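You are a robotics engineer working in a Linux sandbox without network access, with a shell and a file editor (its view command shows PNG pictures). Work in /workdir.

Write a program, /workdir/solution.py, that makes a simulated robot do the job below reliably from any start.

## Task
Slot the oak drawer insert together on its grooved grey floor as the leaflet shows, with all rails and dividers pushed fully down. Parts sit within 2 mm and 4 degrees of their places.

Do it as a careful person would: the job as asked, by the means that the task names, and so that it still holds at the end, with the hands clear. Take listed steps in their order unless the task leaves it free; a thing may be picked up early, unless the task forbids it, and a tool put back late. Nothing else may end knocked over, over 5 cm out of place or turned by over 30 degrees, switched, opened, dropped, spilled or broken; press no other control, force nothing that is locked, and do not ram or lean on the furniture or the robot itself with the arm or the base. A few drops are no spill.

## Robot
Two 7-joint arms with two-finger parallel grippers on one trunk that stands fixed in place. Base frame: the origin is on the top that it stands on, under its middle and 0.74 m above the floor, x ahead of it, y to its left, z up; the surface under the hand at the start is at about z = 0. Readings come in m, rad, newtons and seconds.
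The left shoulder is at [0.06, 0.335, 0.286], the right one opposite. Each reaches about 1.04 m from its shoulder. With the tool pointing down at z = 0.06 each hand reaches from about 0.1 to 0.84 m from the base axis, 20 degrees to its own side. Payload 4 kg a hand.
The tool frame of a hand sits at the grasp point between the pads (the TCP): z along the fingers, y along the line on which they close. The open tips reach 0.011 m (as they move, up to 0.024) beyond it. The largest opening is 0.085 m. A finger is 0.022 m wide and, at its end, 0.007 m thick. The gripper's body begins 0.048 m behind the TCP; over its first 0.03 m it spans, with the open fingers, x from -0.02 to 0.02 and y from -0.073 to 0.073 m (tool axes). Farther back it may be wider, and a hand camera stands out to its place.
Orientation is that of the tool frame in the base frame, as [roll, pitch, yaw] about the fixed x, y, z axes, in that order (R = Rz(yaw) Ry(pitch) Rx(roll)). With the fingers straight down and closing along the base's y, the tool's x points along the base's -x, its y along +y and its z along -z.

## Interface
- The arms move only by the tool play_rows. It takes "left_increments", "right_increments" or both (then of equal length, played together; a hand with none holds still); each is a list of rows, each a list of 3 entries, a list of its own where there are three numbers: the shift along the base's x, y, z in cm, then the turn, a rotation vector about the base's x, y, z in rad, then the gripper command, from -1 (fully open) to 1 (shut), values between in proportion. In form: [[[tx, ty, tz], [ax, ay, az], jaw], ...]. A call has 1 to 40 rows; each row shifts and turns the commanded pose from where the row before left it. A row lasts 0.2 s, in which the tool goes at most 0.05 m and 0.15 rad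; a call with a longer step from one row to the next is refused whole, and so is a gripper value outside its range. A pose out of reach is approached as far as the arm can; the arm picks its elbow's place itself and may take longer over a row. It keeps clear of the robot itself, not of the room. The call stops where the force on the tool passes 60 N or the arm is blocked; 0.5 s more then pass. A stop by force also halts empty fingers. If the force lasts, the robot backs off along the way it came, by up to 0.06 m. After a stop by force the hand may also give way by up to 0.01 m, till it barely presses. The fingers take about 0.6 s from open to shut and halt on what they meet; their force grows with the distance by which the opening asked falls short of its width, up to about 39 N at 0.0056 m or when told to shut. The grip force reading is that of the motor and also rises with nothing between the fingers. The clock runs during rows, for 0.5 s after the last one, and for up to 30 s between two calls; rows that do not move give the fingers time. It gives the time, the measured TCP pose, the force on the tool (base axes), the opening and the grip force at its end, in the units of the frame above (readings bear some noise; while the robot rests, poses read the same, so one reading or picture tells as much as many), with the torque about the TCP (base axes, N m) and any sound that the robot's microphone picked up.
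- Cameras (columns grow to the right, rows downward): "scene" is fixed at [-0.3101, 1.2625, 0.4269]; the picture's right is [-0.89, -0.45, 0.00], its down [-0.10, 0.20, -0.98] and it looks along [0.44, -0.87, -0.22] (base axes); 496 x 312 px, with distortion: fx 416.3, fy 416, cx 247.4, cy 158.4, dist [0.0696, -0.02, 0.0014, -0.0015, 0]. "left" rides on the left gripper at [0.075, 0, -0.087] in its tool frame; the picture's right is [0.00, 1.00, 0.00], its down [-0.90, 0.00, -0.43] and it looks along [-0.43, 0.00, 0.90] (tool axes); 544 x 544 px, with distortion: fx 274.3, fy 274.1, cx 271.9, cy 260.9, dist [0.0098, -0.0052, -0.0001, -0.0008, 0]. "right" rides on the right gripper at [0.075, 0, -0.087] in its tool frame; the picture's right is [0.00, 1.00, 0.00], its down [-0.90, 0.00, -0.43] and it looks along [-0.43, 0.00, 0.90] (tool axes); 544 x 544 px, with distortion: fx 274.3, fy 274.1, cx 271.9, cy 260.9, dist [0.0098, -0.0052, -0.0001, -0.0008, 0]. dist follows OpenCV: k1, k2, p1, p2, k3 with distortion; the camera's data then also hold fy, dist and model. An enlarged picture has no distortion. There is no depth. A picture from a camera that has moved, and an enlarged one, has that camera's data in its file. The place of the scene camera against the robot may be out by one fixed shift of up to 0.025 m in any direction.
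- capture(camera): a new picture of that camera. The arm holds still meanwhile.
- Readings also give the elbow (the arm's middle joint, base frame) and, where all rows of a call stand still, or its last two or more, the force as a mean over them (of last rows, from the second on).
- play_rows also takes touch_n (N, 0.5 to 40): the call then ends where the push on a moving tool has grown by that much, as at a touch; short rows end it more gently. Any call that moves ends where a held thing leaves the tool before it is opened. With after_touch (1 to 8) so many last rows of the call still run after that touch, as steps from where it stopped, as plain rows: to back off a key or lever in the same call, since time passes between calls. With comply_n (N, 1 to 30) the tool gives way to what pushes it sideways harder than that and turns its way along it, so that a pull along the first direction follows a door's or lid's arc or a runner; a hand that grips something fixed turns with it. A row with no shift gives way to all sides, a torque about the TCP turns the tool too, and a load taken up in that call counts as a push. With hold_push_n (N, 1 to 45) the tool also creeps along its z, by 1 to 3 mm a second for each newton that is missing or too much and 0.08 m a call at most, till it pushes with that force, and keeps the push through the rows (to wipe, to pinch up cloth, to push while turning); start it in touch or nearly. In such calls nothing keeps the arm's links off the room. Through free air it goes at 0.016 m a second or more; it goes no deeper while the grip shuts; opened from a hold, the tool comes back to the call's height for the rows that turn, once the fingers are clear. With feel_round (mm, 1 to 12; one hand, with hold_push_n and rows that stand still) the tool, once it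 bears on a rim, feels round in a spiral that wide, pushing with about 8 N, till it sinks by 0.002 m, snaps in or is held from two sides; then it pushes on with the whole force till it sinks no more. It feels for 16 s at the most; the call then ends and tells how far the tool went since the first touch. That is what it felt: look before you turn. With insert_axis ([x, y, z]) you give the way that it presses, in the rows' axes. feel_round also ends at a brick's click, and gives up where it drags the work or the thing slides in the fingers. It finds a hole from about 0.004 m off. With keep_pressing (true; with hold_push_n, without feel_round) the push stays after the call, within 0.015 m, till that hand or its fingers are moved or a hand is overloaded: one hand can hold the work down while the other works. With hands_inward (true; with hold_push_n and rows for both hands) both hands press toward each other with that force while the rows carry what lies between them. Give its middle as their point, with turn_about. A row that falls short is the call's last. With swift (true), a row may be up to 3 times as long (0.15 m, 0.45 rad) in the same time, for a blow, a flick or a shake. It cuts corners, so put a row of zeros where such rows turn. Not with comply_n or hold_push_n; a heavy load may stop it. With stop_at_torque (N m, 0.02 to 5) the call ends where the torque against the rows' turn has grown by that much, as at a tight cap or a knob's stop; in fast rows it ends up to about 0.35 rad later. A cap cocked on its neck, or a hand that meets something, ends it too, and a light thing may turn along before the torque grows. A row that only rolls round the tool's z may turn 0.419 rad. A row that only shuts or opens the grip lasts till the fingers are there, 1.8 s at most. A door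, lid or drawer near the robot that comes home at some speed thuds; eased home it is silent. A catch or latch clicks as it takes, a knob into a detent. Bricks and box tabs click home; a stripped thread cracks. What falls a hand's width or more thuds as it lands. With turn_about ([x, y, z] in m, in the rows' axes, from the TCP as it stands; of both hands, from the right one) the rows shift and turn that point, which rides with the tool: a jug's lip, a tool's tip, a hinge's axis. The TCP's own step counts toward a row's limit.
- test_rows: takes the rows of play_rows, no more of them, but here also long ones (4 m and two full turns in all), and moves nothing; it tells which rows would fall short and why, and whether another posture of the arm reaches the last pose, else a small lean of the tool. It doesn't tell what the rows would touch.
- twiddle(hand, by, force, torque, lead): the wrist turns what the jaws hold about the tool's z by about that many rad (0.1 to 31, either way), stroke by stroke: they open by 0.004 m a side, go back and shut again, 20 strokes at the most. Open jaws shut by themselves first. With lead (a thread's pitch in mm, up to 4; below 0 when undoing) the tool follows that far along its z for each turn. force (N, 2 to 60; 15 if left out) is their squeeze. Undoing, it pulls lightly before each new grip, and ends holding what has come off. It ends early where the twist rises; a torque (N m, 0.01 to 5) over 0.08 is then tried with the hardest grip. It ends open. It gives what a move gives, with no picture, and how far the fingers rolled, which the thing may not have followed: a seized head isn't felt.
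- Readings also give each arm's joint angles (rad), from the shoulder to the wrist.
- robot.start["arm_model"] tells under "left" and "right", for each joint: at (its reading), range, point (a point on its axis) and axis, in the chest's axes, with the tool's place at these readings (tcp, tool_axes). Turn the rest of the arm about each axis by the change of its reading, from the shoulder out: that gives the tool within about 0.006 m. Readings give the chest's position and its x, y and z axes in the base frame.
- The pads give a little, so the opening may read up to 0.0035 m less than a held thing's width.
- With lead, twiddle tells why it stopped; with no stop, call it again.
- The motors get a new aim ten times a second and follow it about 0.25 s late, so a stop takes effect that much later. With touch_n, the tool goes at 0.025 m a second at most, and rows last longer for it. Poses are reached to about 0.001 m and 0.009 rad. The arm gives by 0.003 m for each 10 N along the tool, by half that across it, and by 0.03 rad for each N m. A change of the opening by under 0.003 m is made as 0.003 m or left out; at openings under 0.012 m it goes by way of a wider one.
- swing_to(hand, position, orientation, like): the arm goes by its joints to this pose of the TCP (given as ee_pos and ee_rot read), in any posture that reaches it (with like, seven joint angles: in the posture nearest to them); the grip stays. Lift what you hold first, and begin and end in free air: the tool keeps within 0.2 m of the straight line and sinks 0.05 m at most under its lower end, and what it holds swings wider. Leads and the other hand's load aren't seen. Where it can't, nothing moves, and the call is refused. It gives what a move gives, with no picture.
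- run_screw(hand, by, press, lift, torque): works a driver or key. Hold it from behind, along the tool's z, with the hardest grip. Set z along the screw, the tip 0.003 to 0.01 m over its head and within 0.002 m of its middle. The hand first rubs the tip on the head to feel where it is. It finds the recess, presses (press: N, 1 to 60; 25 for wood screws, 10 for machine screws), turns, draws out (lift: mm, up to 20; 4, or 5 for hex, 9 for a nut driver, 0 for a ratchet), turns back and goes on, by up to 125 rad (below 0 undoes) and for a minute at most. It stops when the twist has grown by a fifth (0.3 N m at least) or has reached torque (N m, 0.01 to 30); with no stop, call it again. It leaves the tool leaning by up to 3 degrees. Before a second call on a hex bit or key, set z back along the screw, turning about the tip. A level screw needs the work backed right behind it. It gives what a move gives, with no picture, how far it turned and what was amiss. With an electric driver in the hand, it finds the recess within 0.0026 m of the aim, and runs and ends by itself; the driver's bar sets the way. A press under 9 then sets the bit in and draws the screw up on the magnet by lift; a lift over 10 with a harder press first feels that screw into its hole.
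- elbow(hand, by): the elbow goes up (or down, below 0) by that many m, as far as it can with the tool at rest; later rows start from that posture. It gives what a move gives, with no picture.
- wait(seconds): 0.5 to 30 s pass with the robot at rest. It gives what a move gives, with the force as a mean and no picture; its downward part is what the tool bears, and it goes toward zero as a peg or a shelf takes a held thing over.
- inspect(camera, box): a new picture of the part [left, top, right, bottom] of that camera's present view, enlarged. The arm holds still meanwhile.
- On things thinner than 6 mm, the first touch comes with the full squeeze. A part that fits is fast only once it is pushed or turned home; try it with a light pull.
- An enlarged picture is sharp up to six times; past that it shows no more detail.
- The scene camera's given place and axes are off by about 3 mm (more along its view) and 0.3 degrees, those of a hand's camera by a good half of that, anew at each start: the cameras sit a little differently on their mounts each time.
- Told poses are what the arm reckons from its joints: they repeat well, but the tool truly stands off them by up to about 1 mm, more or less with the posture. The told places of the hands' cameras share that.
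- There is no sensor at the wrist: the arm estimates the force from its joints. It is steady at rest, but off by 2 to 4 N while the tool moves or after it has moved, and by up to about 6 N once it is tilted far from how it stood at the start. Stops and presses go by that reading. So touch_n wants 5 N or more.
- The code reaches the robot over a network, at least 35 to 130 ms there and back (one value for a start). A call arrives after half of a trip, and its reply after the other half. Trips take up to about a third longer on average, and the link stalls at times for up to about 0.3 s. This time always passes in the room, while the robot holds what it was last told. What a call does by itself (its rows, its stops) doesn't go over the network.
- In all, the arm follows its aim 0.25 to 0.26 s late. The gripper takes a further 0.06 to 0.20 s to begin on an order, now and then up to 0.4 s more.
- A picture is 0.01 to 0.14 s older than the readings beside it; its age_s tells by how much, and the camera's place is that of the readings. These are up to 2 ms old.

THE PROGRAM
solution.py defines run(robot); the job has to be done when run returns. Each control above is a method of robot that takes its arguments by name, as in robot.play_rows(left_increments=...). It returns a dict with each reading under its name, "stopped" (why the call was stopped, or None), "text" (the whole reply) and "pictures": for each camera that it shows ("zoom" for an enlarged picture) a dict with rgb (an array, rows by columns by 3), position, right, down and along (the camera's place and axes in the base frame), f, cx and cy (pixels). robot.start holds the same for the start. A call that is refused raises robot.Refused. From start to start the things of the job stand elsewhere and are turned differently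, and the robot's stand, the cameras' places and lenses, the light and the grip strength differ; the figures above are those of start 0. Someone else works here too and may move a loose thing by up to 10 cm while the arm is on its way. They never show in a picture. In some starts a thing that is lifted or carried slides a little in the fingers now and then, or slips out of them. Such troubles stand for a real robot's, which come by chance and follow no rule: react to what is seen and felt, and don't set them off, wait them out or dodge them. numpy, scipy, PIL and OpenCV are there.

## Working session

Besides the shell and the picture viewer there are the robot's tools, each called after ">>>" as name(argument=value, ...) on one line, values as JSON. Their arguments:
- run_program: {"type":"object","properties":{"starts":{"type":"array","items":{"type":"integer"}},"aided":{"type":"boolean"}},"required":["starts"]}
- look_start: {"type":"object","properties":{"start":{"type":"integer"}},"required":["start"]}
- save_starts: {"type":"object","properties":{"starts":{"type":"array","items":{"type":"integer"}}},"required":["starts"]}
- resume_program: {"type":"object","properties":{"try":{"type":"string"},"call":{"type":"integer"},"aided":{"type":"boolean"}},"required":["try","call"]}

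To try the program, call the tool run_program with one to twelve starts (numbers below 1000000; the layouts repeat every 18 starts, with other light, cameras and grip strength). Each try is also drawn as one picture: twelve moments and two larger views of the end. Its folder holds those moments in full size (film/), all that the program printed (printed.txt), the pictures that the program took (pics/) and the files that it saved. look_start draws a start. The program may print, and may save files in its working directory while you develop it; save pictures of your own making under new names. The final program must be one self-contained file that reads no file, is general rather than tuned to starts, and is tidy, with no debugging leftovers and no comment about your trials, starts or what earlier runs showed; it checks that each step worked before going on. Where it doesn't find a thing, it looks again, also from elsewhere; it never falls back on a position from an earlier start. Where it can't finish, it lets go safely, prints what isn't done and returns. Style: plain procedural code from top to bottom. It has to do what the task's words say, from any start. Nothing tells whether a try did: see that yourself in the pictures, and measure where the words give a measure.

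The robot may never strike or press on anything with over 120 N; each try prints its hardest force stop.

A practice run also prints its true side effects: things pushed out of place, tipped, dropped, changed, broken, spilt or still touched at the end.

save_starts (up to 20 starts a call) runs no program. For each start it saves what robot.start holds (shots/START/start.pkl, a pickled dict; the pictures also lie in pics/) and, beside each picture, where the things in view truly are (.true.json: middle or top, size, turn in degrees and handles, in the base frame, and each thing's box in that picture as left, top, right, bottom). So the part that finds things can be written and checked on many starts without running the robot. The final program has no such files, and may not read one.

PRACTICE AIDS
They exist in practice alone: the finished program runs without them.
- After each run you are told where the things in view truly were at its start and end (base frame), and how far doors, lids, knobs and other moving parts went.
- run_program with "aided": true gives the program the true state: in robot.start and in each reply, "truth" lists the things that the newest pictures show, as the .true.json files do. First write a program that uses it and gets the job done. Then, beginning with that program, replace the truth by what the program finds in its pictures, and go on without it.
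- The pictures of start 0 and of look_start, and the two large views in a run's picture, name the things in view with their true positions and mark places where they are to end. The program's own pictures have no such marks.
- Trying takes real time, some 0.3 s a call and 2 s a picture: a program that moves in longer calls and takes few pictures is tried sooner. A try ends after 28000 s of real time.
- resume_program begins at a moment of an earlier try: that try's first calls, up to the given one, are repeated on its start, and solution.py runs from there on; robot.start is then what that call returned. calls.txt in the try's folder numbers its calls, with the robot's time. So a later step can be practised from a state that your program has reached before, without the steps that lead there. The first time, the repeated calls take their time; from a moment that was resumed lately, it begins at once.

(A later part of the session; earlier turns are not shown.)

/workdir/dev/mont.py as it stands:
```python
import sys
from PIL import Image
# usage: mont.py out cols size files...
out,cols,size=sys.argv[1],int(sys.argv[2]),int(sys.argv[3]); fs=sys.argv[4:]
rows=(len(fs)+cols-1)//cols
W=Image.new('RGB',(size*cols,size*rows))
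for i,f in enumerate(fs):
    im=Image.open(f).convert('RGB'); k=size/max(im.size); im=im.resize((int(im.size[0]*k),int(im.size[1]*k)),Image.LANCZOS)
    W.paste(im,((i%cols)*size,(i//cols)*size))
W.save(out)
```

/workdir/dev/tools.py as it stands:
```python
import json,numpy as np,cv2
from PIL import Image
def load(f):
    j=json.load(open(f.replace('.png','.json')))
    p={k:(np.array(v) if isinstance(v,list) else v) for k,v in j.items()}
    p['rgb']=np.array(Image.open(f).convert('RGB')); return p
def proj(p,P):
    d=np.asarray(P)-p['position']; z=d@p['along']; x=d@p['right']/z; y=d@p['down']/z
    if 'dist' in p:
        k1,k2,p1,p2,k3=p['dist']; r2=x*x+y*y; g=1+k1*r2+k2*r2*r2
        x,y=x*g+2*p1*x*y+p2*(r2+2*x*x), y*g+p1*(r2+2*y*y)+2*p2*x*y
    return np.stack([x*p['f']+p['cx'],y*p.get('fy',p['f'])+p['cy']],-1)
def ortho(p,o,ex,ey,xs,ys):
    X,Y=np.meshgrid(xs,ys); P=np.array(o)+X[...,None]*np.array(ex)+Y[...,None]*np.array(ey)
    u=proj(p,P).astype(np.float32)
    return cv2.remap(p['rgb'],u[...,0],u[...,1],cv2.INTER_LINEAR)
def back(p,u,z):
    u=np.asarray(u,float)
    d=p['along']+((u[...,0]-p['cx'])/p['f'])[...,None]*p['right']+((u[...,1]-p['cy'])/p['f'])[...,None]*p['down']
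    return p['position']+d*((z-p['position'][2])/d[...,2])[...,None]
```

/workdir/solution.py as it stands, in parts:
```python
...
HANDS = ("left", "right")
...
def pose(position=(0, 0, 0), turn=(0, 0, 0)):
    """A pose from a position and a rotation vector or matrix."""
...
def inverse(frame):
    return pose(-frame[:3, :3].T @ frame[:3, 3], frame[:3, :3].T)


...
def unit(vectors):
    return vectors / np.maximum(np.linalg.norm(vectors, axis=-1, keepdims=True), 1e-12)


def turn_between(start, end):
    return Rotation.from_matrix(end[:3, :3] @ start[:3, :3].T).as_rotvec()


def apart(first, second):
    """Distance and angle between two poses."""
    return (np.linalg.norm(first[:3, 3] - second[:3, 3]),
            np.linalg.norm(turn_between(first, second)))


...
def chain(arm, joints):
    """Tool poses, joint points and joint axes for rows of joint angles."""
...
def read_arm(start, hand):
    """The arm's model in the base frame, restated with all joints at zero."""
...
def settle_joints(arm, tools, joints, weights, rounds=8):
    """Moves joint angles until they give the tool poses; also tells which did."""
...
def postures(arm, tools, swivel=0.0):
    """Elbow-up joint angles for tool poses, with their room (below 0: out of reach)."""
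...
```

```bash
cd /workdir; cat > /tmp/t.py <<'E'
exec(open('/workdir/solution.py').read())
import glob
st,log=pickle.load(open(sorted(glob.glob('runs/*/log.pkl'))[-1],'rb'))
arm=read_arm(st,'left')
np.set_printoptions(precision=1,suppress=True,linewidth=170)
for d,w,n,C,B,q in log:
    q=np.array(q); qc,_=settle_joints(arm,C[None],q[None],np.array([1,1,0,1,1,1,1.])); qb,_=settle_joints(arm,B[None],q[None],np.array([1,1,0,1,1,1,1.]))
    f=lambda v,k=1:' '.join(f'{x:4.{k}f}' for x in v)
    print(f(d[[0,2]]*1000),f(w[2:]*1000,0),'|',f((B[:3,3]-C[:3,3])*1000),'|',f(turn_between(C,B)*1000,0),'|',f((qb-qc)[0][[0,1,3,4,5,6]]*1000,0),'|',q[2])
E
python3 /tmp/t.py
```

```text
 0.0  0.0    0 |  0.0  0.0  0.2 |    1   -0   -2 |    1   -0   -1    1    1    1 | -0.026
 0.0  0.0    1 |  0.0  0.0  0.2 |    1   -0   -3 |    1   -0   -1    1    1    2 | -0.026
 0.0  0.0    1 |  0.0  0.0  0.2 |    1    0   -4 |    1   -0   -1    1    1    3 | -0.026
 0.0  0.0    1 |  0.0  0.1  0.2 |    1    0   -5 |    0   -0   -0    1    1    4 | -0.026
 0.0  0.0    1 |  0.0  0.0  0.2 |    1    0   -6 |    1   -0   -1    1    1    5 | -0.026
 0.0  0.0    1 |  0.0  0.0  0.2 |    0    0    2 |    0   -0   -0    1    1   -3 | -0.024
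 0.0  0.0    1 |  0.0  0.0  0.2 |    0    0    1 |    0   -0   -0    1    1   -2 | -0.024
 0.0  0.0    1 |  0.0  0.0  0.2 |    0    0    0 |    0   -0   -0    1    1   -1 | -0.024
 0.0  0.0    1 |  0.0  0.0  0.2 |    0    0   -1 |    0   -0   -0    1    1    0 | -0.024
 0.0  0.0    1 |  0.0  0.0  0.2 |    0    0   -2 |    0   -0   -0    1    1    1 | -0.024
 0.0  0.0    1 |  0.0  0.0  0.2 |    0    0   -3 |    0   -0   -0    1    1    2 | -0.024
 0.0  0.0    1 |  0.0  0.0  0.2 |    0    0   -4 |    0   -0   -0    1    1    3 | -0.024
 0.0  0.0    1 |  0.0  0.0  0.2 |    0    0   -5 |    0   -0   -0    1    1    4 | -0.024
 0.0  0.0    1 |  0.0  0.0  0.1 |   -1   -0    4 |   -1   -0    0   -1    0   -3 | -0.023
 0.0  0.0    1 |  0.0  0.0  0.1 |   -1   -0    1 |   -1   -0    0   -1    0    0 | -0.023
 0.0  0.0   -1 |  0.0  0.0  0.1 |   -1   -0    2 |   -1   -0    0   -1    0   -1 | -0.023
 0.0  0.0   -1 |  0.0  0.0  0.1 |   -1   -0    3 |   -1   -0    0   -1    0   -2 | -0.023
 0.0  0.0   -1 |  0.0  0.0  0.1 |   -1   -0    4 |   -1   -0    0   -1    0   -3 | -0.023
 0.0  0.0   -1 |  0.0  0.1  0.1 |   -1   -2   -3 |    0   -2    2    0   -2    3 | -0.024
 0.0  0.0   -1 |  0.0  0.0  0.1 |   -1   -0   -2 |   -1   -0    0   -1    0    3 | -0.024
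 0.0  0.0   -1 |  0.0  0.0  0.1 |   -1   -0   -1 |   -1   -0    0   -1    0    2 | -0.024
 0.0  0.0   -1 |  0.0  0.0  0.1 |   -1   -0    0 |   -1   -0    0   -1    0    1 | -0.024
 0.0  0.0   -1 |  0.0  0.0  0.1 |   -1   -0    1 |   -1   -0    0   -1    0    0 | -0.024
 0.0  0.0   -1 |  0.0  0.0  0.1 |   -1   -0    2 |   -1   -0    0   -1    0   -1 | -0.024
 0.0  0.0   -1 |  0.0  0.0  0.1 |   -1   -0    3 |   -1   -0    0   -1    0   -2 | -0.024
 0.0  0.0   -1 |  0.0  0.0  0.1 |   -1   -0    4 |   -1   -0    0   -1    0   -3 | -0.024
 0.0  0.0   -1 |  0.0  0.0  0.1 |   -1   -2   -4 |    0   -1    2    0   -2    3 | -0.026
 0.0  0.0   -1 |  0.0  0.0  0.1 |   -1    0   -3 |   -1   -0    0   -1    0    4 | -0.026
 0.0  0.0   -1 |  0.0  0.0  0.1 |   -1   -2   -2 |    0   -1    2    0   -2    1 | -0.026
 0.2  0.0    0 | -0.2  0.0  0.1 |   -1    0   -2 |   -0   -1    1   -1   -0    3 | -0.026
 0.2  0.0    0 | -0.4  0.0  0.1 |   -1    0   -2 |    0   -1    1   -1   -0    3 | -0.026
 0.2  0.0    0 | -0.6  0.0  0.1 |   -1   -2   -2 |    1   -2    3    0   -3    1 | -0.026
 0.2  0.0    0 | -0.8  0.0  0.1 |   -1   -2   -2 |    1   -3    4    0   -3    0 | -0.026
 0.2  0.0    0 | -0.2  0.5 -0.3 |   -1   -0   -0 |   -2   -0    2   -1   -2    2 | -0.024
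 0.2  0.0    0 | -0.4  0.5 -0.3 |   -1    0   -2 |   -1   -1    2   -1   -2    4 | -0.024
 0.2  0.0    0 |  0.1 -0.4 -0.1 |   -1    0   -2 |    1    1   -0   -1   -0    2 | -0.026
 0.2  0.0    0 | -0.2  0.1  0.0 |   -1   -2   -2 |    0   -2    2    0   -3    1 | -0.024
 0.2  0.0    0 | -0.4  0.1  0.0 |   -1    0   -2 |   -0   -1    1   -1   -1    3 | -0.024
 0.2  0.0    0 | -0.6  0.1  0.0 |   -1    0   -2 |   -0   -1    2   -1   -1    3 | -0.024
 0.2  0.0    0 |  0.2  0.5  0.0 |   -1   -0   -0 |   -2   -0    0   -1   -0    3 | -0.024
 0.2  0.0    0 |  0.0  0.5  0.0 |   -1    0   -2 |   -2   -1    1   -1   -1    5 | -0.024
-0.2  0.0    0 |  0.2  0.5  0.0 |   -1    0   -2 |   -2   -0    0   -1   -0    5 | -0.024
-0.2  0.0    0 |  0.4  0.5  0.0 |   -1    0   -2 |   -3    0   -0   -1   -0    5 | -0.024
-0.2  0.0    0 |  0.6  0.5  0.0 |   -1    0   -2 |   -3    0   -1   -1   -0    5 | -0.024
-0.2  0.0    0 | -0.2  0.2 -0.1 |   -1   -2   -2 |   -0   -2    3    0   -3    2 | -0.024
-0.2  0.0    0 |  0.0  0.2 -0.1 |   -1   -2   -2 |   -0   -1    2    0   -3    2 | -0.024
-0.2  0.0    0 |  0.2  0.2 -0.1 |   -1    0   -2 |   -1    0    0   -1   -1    4 | -0.024
-0.2  0.0    0 |  0.4  0.2 -0.1 |   -1    0   -2 |   -2    1   -0   -1   -0    4 | -0.024
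-0.2  0.0    0 |  0.6  0.2 -0.1 |   -1    0   -2 |   -2    1   -1   -1   -0    5 | -0.024
-0.2  0.0    0 | -0.1 -0.4 -0.1 |   -1   -2   -2 |    2   -1    2    0   -3   -0 | -0.026
-0.2  0.0    0 |  0.1 -0.4  0.0 |   -1   -2   -2 |    1   -1    1    0   -2    0 | -0.026
-0.2  0.0    0 |  0.3 -0.4 -0.1 |   -1    0   -2 |    0    1   -1   -1   -0    2 | -0.026
-0.2  0.0    0 |  0.5 -0.4  0.0 |   -1   -2   -2 |    1   -0    0    1   -2    1 | -0.026
 0.0 30.0    0 | -0.2  0.2  0.1 |   -1   -2   -2 |   -0   -2    2    0   -2    2 | -0.028
 0.0 -30.0    0 | -0.4  0.5 -0.6 |    2   -0   -2 |    1    1    2    2   -2   -0 | -0.028
 0.0  0.0    0 | -0.2  0.4 -0.1 |   -1   -2   -2 |   -1   -2    3    0   -3    2 | -0.028
 0.0 30.0    0 | -0.2 -0.2  0.4 |   -1   -2   -2 |    1   -2    1    0   -1    1 | -0.03
 0.0 -30.0    0 |  0.1 -0.2 -0.6 |    2   -0   -2 |    2    2   -0    2   -1   -2 | -0.03
 0.0  0.0    0 |  0.0 -0.2 -0.2 |   -1   -2   -2 |    1   -1    2    1   -3    1 | -0.03
 0.0 30.0    0 | -0.5  0.1  0.2 |   -1   -0   -0 |   -0   -2    1   -1    0    1 | -0.031
 0.0 -30.0    0 | -0.2 -0.1  0.0 |    2   -0   -2 |    2    0   -0    2    1   -2 | -0.031
 0.0  0.0    0 | -0.3 -0.1  0.1 |   -1   -2   -2 |    1   -2    2    0   -2    1 | -0.031
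 0.0 30.0   50 |  0.2 -0.3 -0.2 |   -1   -3   -1 |    1   -1    2    0   -5    0 | -0.026
 0.0 -30.0  -50 |  0.0  0.0  0.0 |   -0    0    0 |   -0   -0    0   -1   -0    1 | -0.033
 0.0 -10.0    0 | -0.4  0.5 -0.3 |   -0    0    0 |   -1   -0    2   -1   -2    2 | -0.033
 0.0 -10.0    0 | -0.1 -0.3  0.2 |   -0   -2   -0 |    2   -2    1    1   -2   -2 | -0.033
 0.0 20.0    0 | -0.4  0.0  0.0 |   -0   -2   -0 |    1   -2    3    1   -3   -2 | -0.035
 0.0 30.0   50 | -0.3  0.0  0.4 |   -3   -5   -1 |   -0   -5    5   -1   -6    2 | -0.028
 0.0 -30.0  -50 |  0.1  0.1 -0.9 |    2   -2    0 |    2    1    2    4   -5   -5 | -0.037
 0.0 -10.0    0 | -0.2  0.4 -0.7 |    2   -2    2 |    1    0    3    4   -4   -6 | -0.035
 0.0 -10.0    0 |  0.4 -0.2  0.0 |    2   -2    2 |    2    0   -0    4   -1   -8 | -0.035
 0.0 20.0    0 |  0.4  0.1 -0.1 |   -0   -3    2 |    0   -1    2    1   -4   -3 | -0.037
 0.0  0.0   30 |  0.3  0.1 -0.4 |   -1   -2   -2 |   -0    0    2    1   -4    2 | -0.031
 0.0  0.0  -30 |  0.3  0.1  0.3 |    1   -3    2 |    1   -2    1    3   -2   -5 | -0.037
 0.0  0.0   30 |  0.2  0.1  0.1 |   -1   -2   -0 |   -0   -1    1    1   -2   -0 | -0.031
 0.0  0.0  -30 |  0.3  0.1  0.1 |    2   -4   -4 |    2   -2    2    5   -3   -2 | -0.038
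```

View /tmp/a.png

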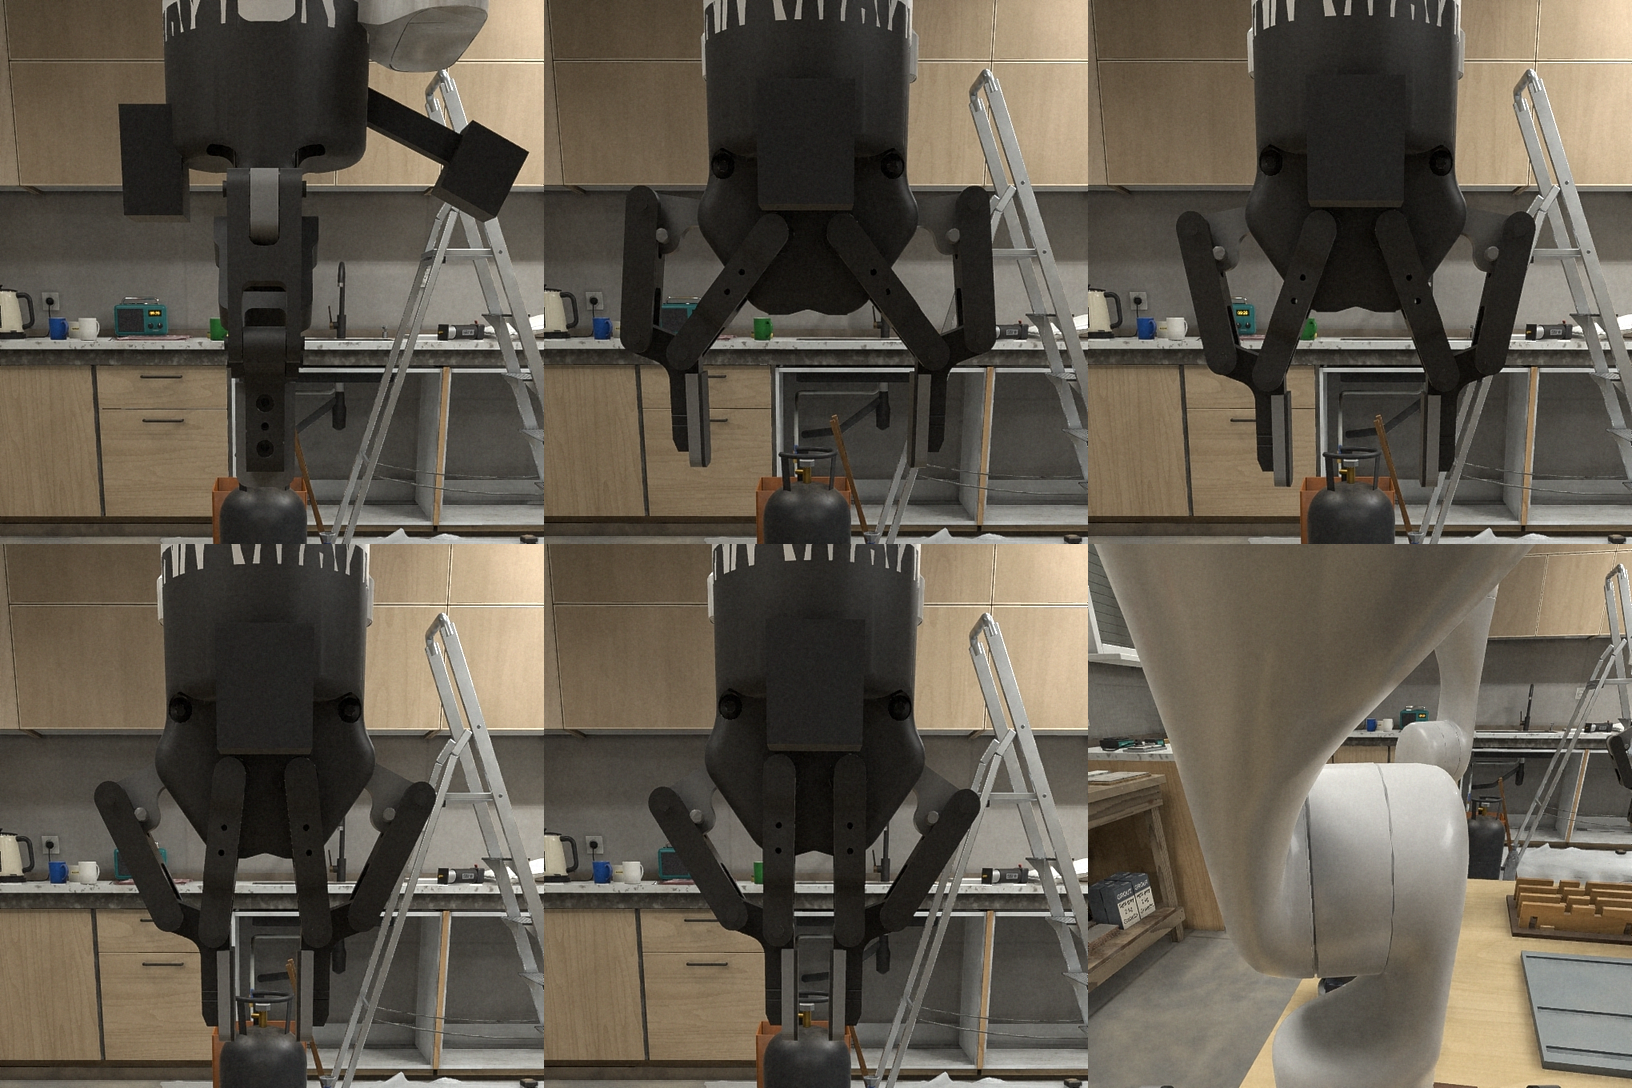

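```bash
cd /workdir; cat >> /tmp/t.py <<'E'
print('-----')
Q=np.array([l[5] for l in log])
for k in range(7): print(k,np.unique(Q[:,k]).tolist())
for i in list(range(0,29)): print(log[i][5], (Rotation.from_matrix(log[i][4][:3,:3]).as_euler('xyz')*1000).round())
E
python3 /tmp/t.py | sed -n '/-----/,$p'
cat > /tmp/t2.py <<'E'
import sys; sys.path.insert(0,'/workdir/dev')
from tools import *
ims=[]
for n,ex in ((53,[1,0,0]),(56,[1,0,0]),(67,[1,0,0])):
    p=load(f'/workdir/runs/005_start0/pics/{n:03d}_zoom.png')
    xs=np.arange(-0.11,0.11,0.0004); ys=np.arange(-0.16,0.04,0.0004)
    im=ortho(p,[0.33,0.12-(0.0 if n==53 else 0.011),0.25],ex,[0,0,-1],xs,ys)
    im=(255*(im/255)**0.5).astype(np.uint8).copy()
    for v in range(-100,101,10): c=int((v/1000+0.11)/0.0004); im[::(1 if v%50==0 else 4),c]=(255,0,0)
    for v in range(-150,40,10): c=int((v/1000+0.16)/0.0004); im[c,::(1 if v%50==0 else 4)]=(255,0,0)
    ims.append(im)
Image.fromarray(np.hstack(ims)).save('/tmp/a.png')
E
python3 /tmp/t2.py
```

```text
-----
0 [0.414, 0.415, 0.417, 0.419, 0.421, 0.422, 0.424, 0.426]
1 [0.155, 0.161, 0.222, 0.223, 0.225, 0.227, 0.244, 0.246, 0.269, 0.271]
2 [-0.038, -0.037, -0.035, -0.033, -0.031, -0.03, -0.028, -0.026, -0.024, -0.023]
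3 [2.149, 2.15, 2.154, 2.196, 2.197, 2.199, 2.201, 2.203, 2.218, 2.231, 2.232]
4 [0.007, 0.009, 0.01, 0.012, 0.014, 0.016, 0.017, 0.019]
5 [0.639, 0.641, 0.675, 0.677, 0.714, 0.716, 0.717, 0.719, 0.826, 0.827, 0.831, 0.833]
6 [-0.501, -0.489, -0.471, -0.466, -0.464, -0.463, -0.461, -0.459, -0.457, -0.456, -0.454, -0.452, -0.45]
[0.424, 0.223, -0.026, 2.201, 0.01, 0.719, -0.456] [-3141.     0.    -2.]
[0.424, 0.223, -0.026, 2.201, 0.01, 0.719, -0.456] [-3141.     0.    -2.]
[0.424, 0.223, -0.026, 2.201, 0.01, 0.719, -0.456] [-3141.     0.    -2.]
[0.424, 0.223, -0.026, 2.201, 0.01, 0.719, -0.456] [-3141.     0.    -2.]
[0.424, 0.223, -0.026, 2.201, 0.01, 0.719, -0.456] [-3141.     0.    -2.]
[0.424, 0.223, -0.024, 2.201, 0.009, 0.719, -0.463] [-3141.     0.     7.]
[0.424, 0.223, -0.024, 2.201, 0.009, 0.719, -0.463] [-3141.     0.     7.]
[0.424, 0.223, -0.024, 2.201, 0.009, 0.719, -0.463] [-3141.     0.     7.]
[0.424, 0.223, -0.024, 2.201, 0.009, 0.719, -0.463] [-3141.     0.     7.]
[0.424, 0.223, -0.024, 2.201, 0.009, 0.719, -0.463] [-3141.     0.     7.]
[0.424, 0.223, -0.024, 2.201, 0.009, 0.719, -0.463] [-3141.     0.     7.]
[0.424, 0.223, -0.024, 2.201, 0.009, 0.719, -0.463] [-3141.     0.     7.]
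[0.424, 0.223, -0.024, 2.201, 0.009, 0.719, -0.463] [-3141.     0.     7.]
[0.426, 0.223, -0.023, 2.201, 0.009, 0.717, -0.471] [3141.    0.   17.]
[0.426, 0.223, -0.023, 2.201, 0.009, 0.719, -0.471] [3141.    0.   15.]
[0.426, 0.223, -0.023, 2.201, 0.009, 0.717, -0.471] [3141.    0.   15.]
[0.426, 0.223, -0.023, 2.201, 0.009, 0.717, -0.471] [3141.    0.   15.]
[0.426, 0.223, -0.023, 2.201, 0.009, 0.717, -0.471] [3141.    0.   15.]
[0.424, 0.223, -0.024, 2.201, 0.009, 0.717, -0.463] [3141.   -2.    7.]
[0.424, 0.223, -0.024, 2.201, 0.009, 0.717, -0.463] [3141.    0.    7.]
[0.424, 0.223, -0.024, 2.201, 0.009, 0.717, -0.463] [3141.    0.    7.]
[0.424, 0.223, -0.024, 2.201, 0.009, 0.717, -0.463] [3141.    0.    7.]
[0.424, 0.223, -0.024, 2.201, 0.009, 0.717, -0.463] [3141.    0.    7.]
[0.424, 0.223, -0.024, 2.201, 0.009, 0.717, -0.463] [3141.    0.    7.]
[0.424, 0.223, -0.024, 2.201, 0.009, 0.717, -0.463] [3141.    0.    7.]
[0.424, 0.223, -0.024, 2.201, 0.009, 0.717, -0.463] [3141.    0.    7.]
[0.422, 0.223, -0.026, 2.201, 0.01, 0.717, -0.456] [3141.   -2.   -2.]
[0.422, 0.223, -0.026, 2.201, 0.01, 0.717, -0.456] [3141.    0.   -2.]
[0.422, 0.223, -0.026, 2.201, 0.01, 0.717, -0.456] [3141.   -2.   -2.]
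```

View /tmp/a.png

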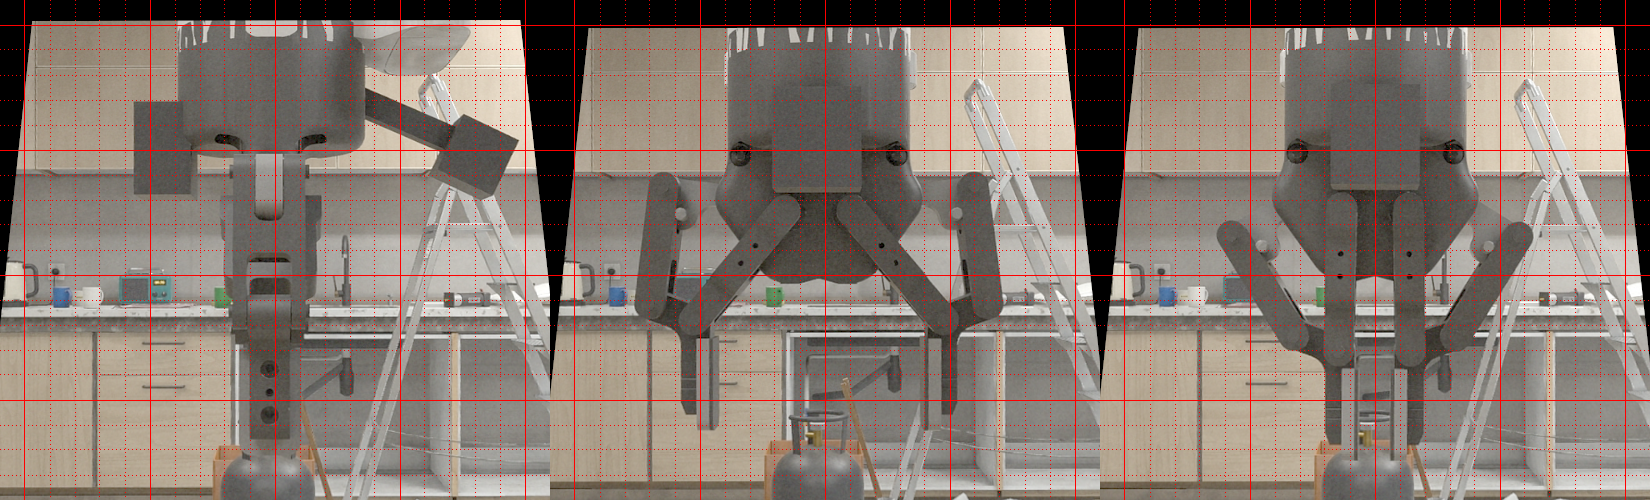

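```bash
cd /workdir
cat > dev/collect.py <<'E'

import pickle
CAMERA_ON_TOOL = pose([0.075, 0, -0.087], np.array([[0,1,0],[-0.9028,0,-0.43],[-0.43,0,0.9028]]).T)
def aim(eye,target,up,lift=0.38):
    a=unit(np.array(target,float)-eye); dn=-np.array(up,float); dn=unit(dn-a*(dn@a))
    return pose(eye,np.array([np.cross(dn,a),dn,a]).T)@pose(turn=[-lift,0,0])@inverse(CAMERA_ON_TOOL)
STANDS={'right':[((0.46,0.02),(0.30,0.04),0.6),((0.50,-0.08),(0.36,-0.22),0.0),((0.22,-0.08),(0.24,-0.16),1.2),((0.24,-0.44),(0.27,-0.27),-0.3),((0.52,-0.46),(0.40,-0.28),-1.2),((0.40,-0.26),(0.42,-0.27),0.0)],
 'left':[((0.24,0.14),(0.30,0.08),-1.2),((0.50,0.24),(0.38,0.38),0.0),((0.26,0.30),(0.36,0.40),-0.5),((0.26,0.58),(0.38,0.45),0.3),((0.52,0.58),(0.40,0.45),1.2),((0.40,0.42),(0.40,0.42),0.0)]}
def stand(eye,target,yaw): return aim([*eye,0.48],[*target,0.02],[np.cos(yaw),np.sin(yaw),0])
def run(robot):
    arms={h:read_arm(robot.start,h) for h in HANDS}
    S=dict(robot.start); out=[]; log=open('log.txt','w')
    def tool(h): return pose(S[h+'_ee_pos'],Rotation.from_euler('xyz',S[h+'_ee_rot']).as_matrix())
    def play(h,Ts):
        rows=[]; A=tool(h)
        for T in Ts:
            d=T[:3,3]-A[:3,3]; w=turn_between(A,T); n=int(max(1,np.ceil(np.linalg.norm(d)/0.048),np.ceil(np.linalg.norm(w)/0.145)))
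            rows+=[[(d*100/n).tolist(),(w/n).tolist(),-1]]*n; A=T
        for i in range(0,len(rows),40): S.update(robot.play_rows(**{h+'_increments':rows[i:i+40]}))
    def go(h,T):
        q,room=postures(arms[h],[T]); q0=np.array(S[h+'_joint angles'])
        Ts=chain(arms[h],np.linspace(q0,q[0],200))[0]
        cost=np.cumsum([0]+[max(apart(a,b)[0]/0.042,apart(a,b)[1]/0.13) for a,b in zip(Ts,Ts[1:])])
        n=int(np.ceil(cost[-1])); idx=np.searchsorted(cost,np.arange(1,n)*cost[-1]/n)
        play(h,list(Ts[idx])+[T])
        print(h,S['time'],room.round(2),(np.array(S[h+'_joint angles'])-q[0]).round(2),np.round(apart(tool(h),T),4),S['stopped'],file=log)
    def snap(h,box=[120,0,424,304]):
        r=robot.inspect(camera=h,box=box)
        r['hand']=h; r['tool']=tool(h); out.append(r); return r
    park={'left':pose([0.25,0.62,0.35],[np.pi,0,0]),'right':pose([0.25,-0.62,0.35],[np.pi,0,0])}
    for h in HANDS:
        T=tool(h); T[2,3]=0.37; play(h,[T])
    go('left',park['left'])
    for h in ('right','left'):
        for s in STANDS[h]:
            go(h,stand(*s)); snap(h)
        if h=='right': go(h,park[h])
    go('left',aim([0.40,0.0,0.40],[0.53,-0.08,0.06],X)); snap('left',[172,52,372,252])
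    pickle.dump({'start':robot.start,'shots':out},open('survey.pkl','wb'))
E
cat src/00* src/10* src/20* dev/collect.py > solution.py; python3 - <<'E'
import pickle,numpy as np
exec(open('/workdir/solution.py').read())
d=pickle.load(open('/workdir/shots/0/start.pkl','rb'))
np.set_printoptions(precision=3,suppress=True)
for h in HANDS:
    arm=read_arm(d,h)
    Ts=[stand(*s) for s in STANDS[h]]
    for T,r in zip(Ts,postures(arm,Ts)[1]): print(T[:3,3],T[:3,2],r.round(2))
E
```

```text
[0.228 0.192 0.378] [ 0.15  -0.188 -0.971] 0.57
[0.411 0.261 0.411] [-0.179  0.286 -0.941] 0.16
[0.219 0.354 0.387] [ 0.263  0.175 -0.949] 0.52
[0.218 0.532 0.384] [ 0.303 -0.241 -0.922] 0.41
[0.477 0.494 0.417] [-0.224 -0.206 -0.953] -0.06
[0.331 0.42  0.388] [ 0.064  0.    -0.998] 0.55
[ 0.377 -0.017  0.41 ] [-0.278  0.079 -0.957] 0.16
[ 0.408 -0.1    0.414] [-0.217 -0.284 -0.934] -0.06
[ 0.198 -0.159  0.4  ] [ 0.067 -0.112 -0.991] 0.39
[ 0.179 -0.389  0.397] [ 0.123  0.327 -0.937] 0.22
[ 0.478 -0.368  0.426] [-0.217  0.298 -0.93 ] 0.01
[ 0.335 -0.262  0.385] [ 0.108 -0.022 -0.994] 0.6
```

```bash
cd /workdir; sed -i 's/((0.50,-0.08),(0.36,-0.22),0.0)/((0.46,-0.11),(0.38,-0.22),0.0)/; s/((0.52,0.58),(0.40,0.45),1.2)/((0.49,0.54),(0.42,0.45),1.2)/; s/((0.52,-0.46),(0.40,-0.28),-1.2)/((0.49,-0.44),(0.41,-0.29),-1.2)/; s/\[\*eye,0.48\]/[*eye,0.46]/' dev/collect.py; cat src/00* src/10* src/20* dev/collect.py > solution.py; python3 - <<'E'
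import pickle,numpy as np
exec(open('/workdir/solution.py').read())
d=pickle.load(open('/workdir/shots/0/start.pkl','rb'))
for h in HANDS: print(postures(read_arm(d,h),[stand(*s) for s in STANDS[h]])[1].round(2))
E
```

```text
[0.5  0.2  0.45 0.46 0.25 0.62]
[0.21 0.24 0.44 0.28 0.23 0.66]
```

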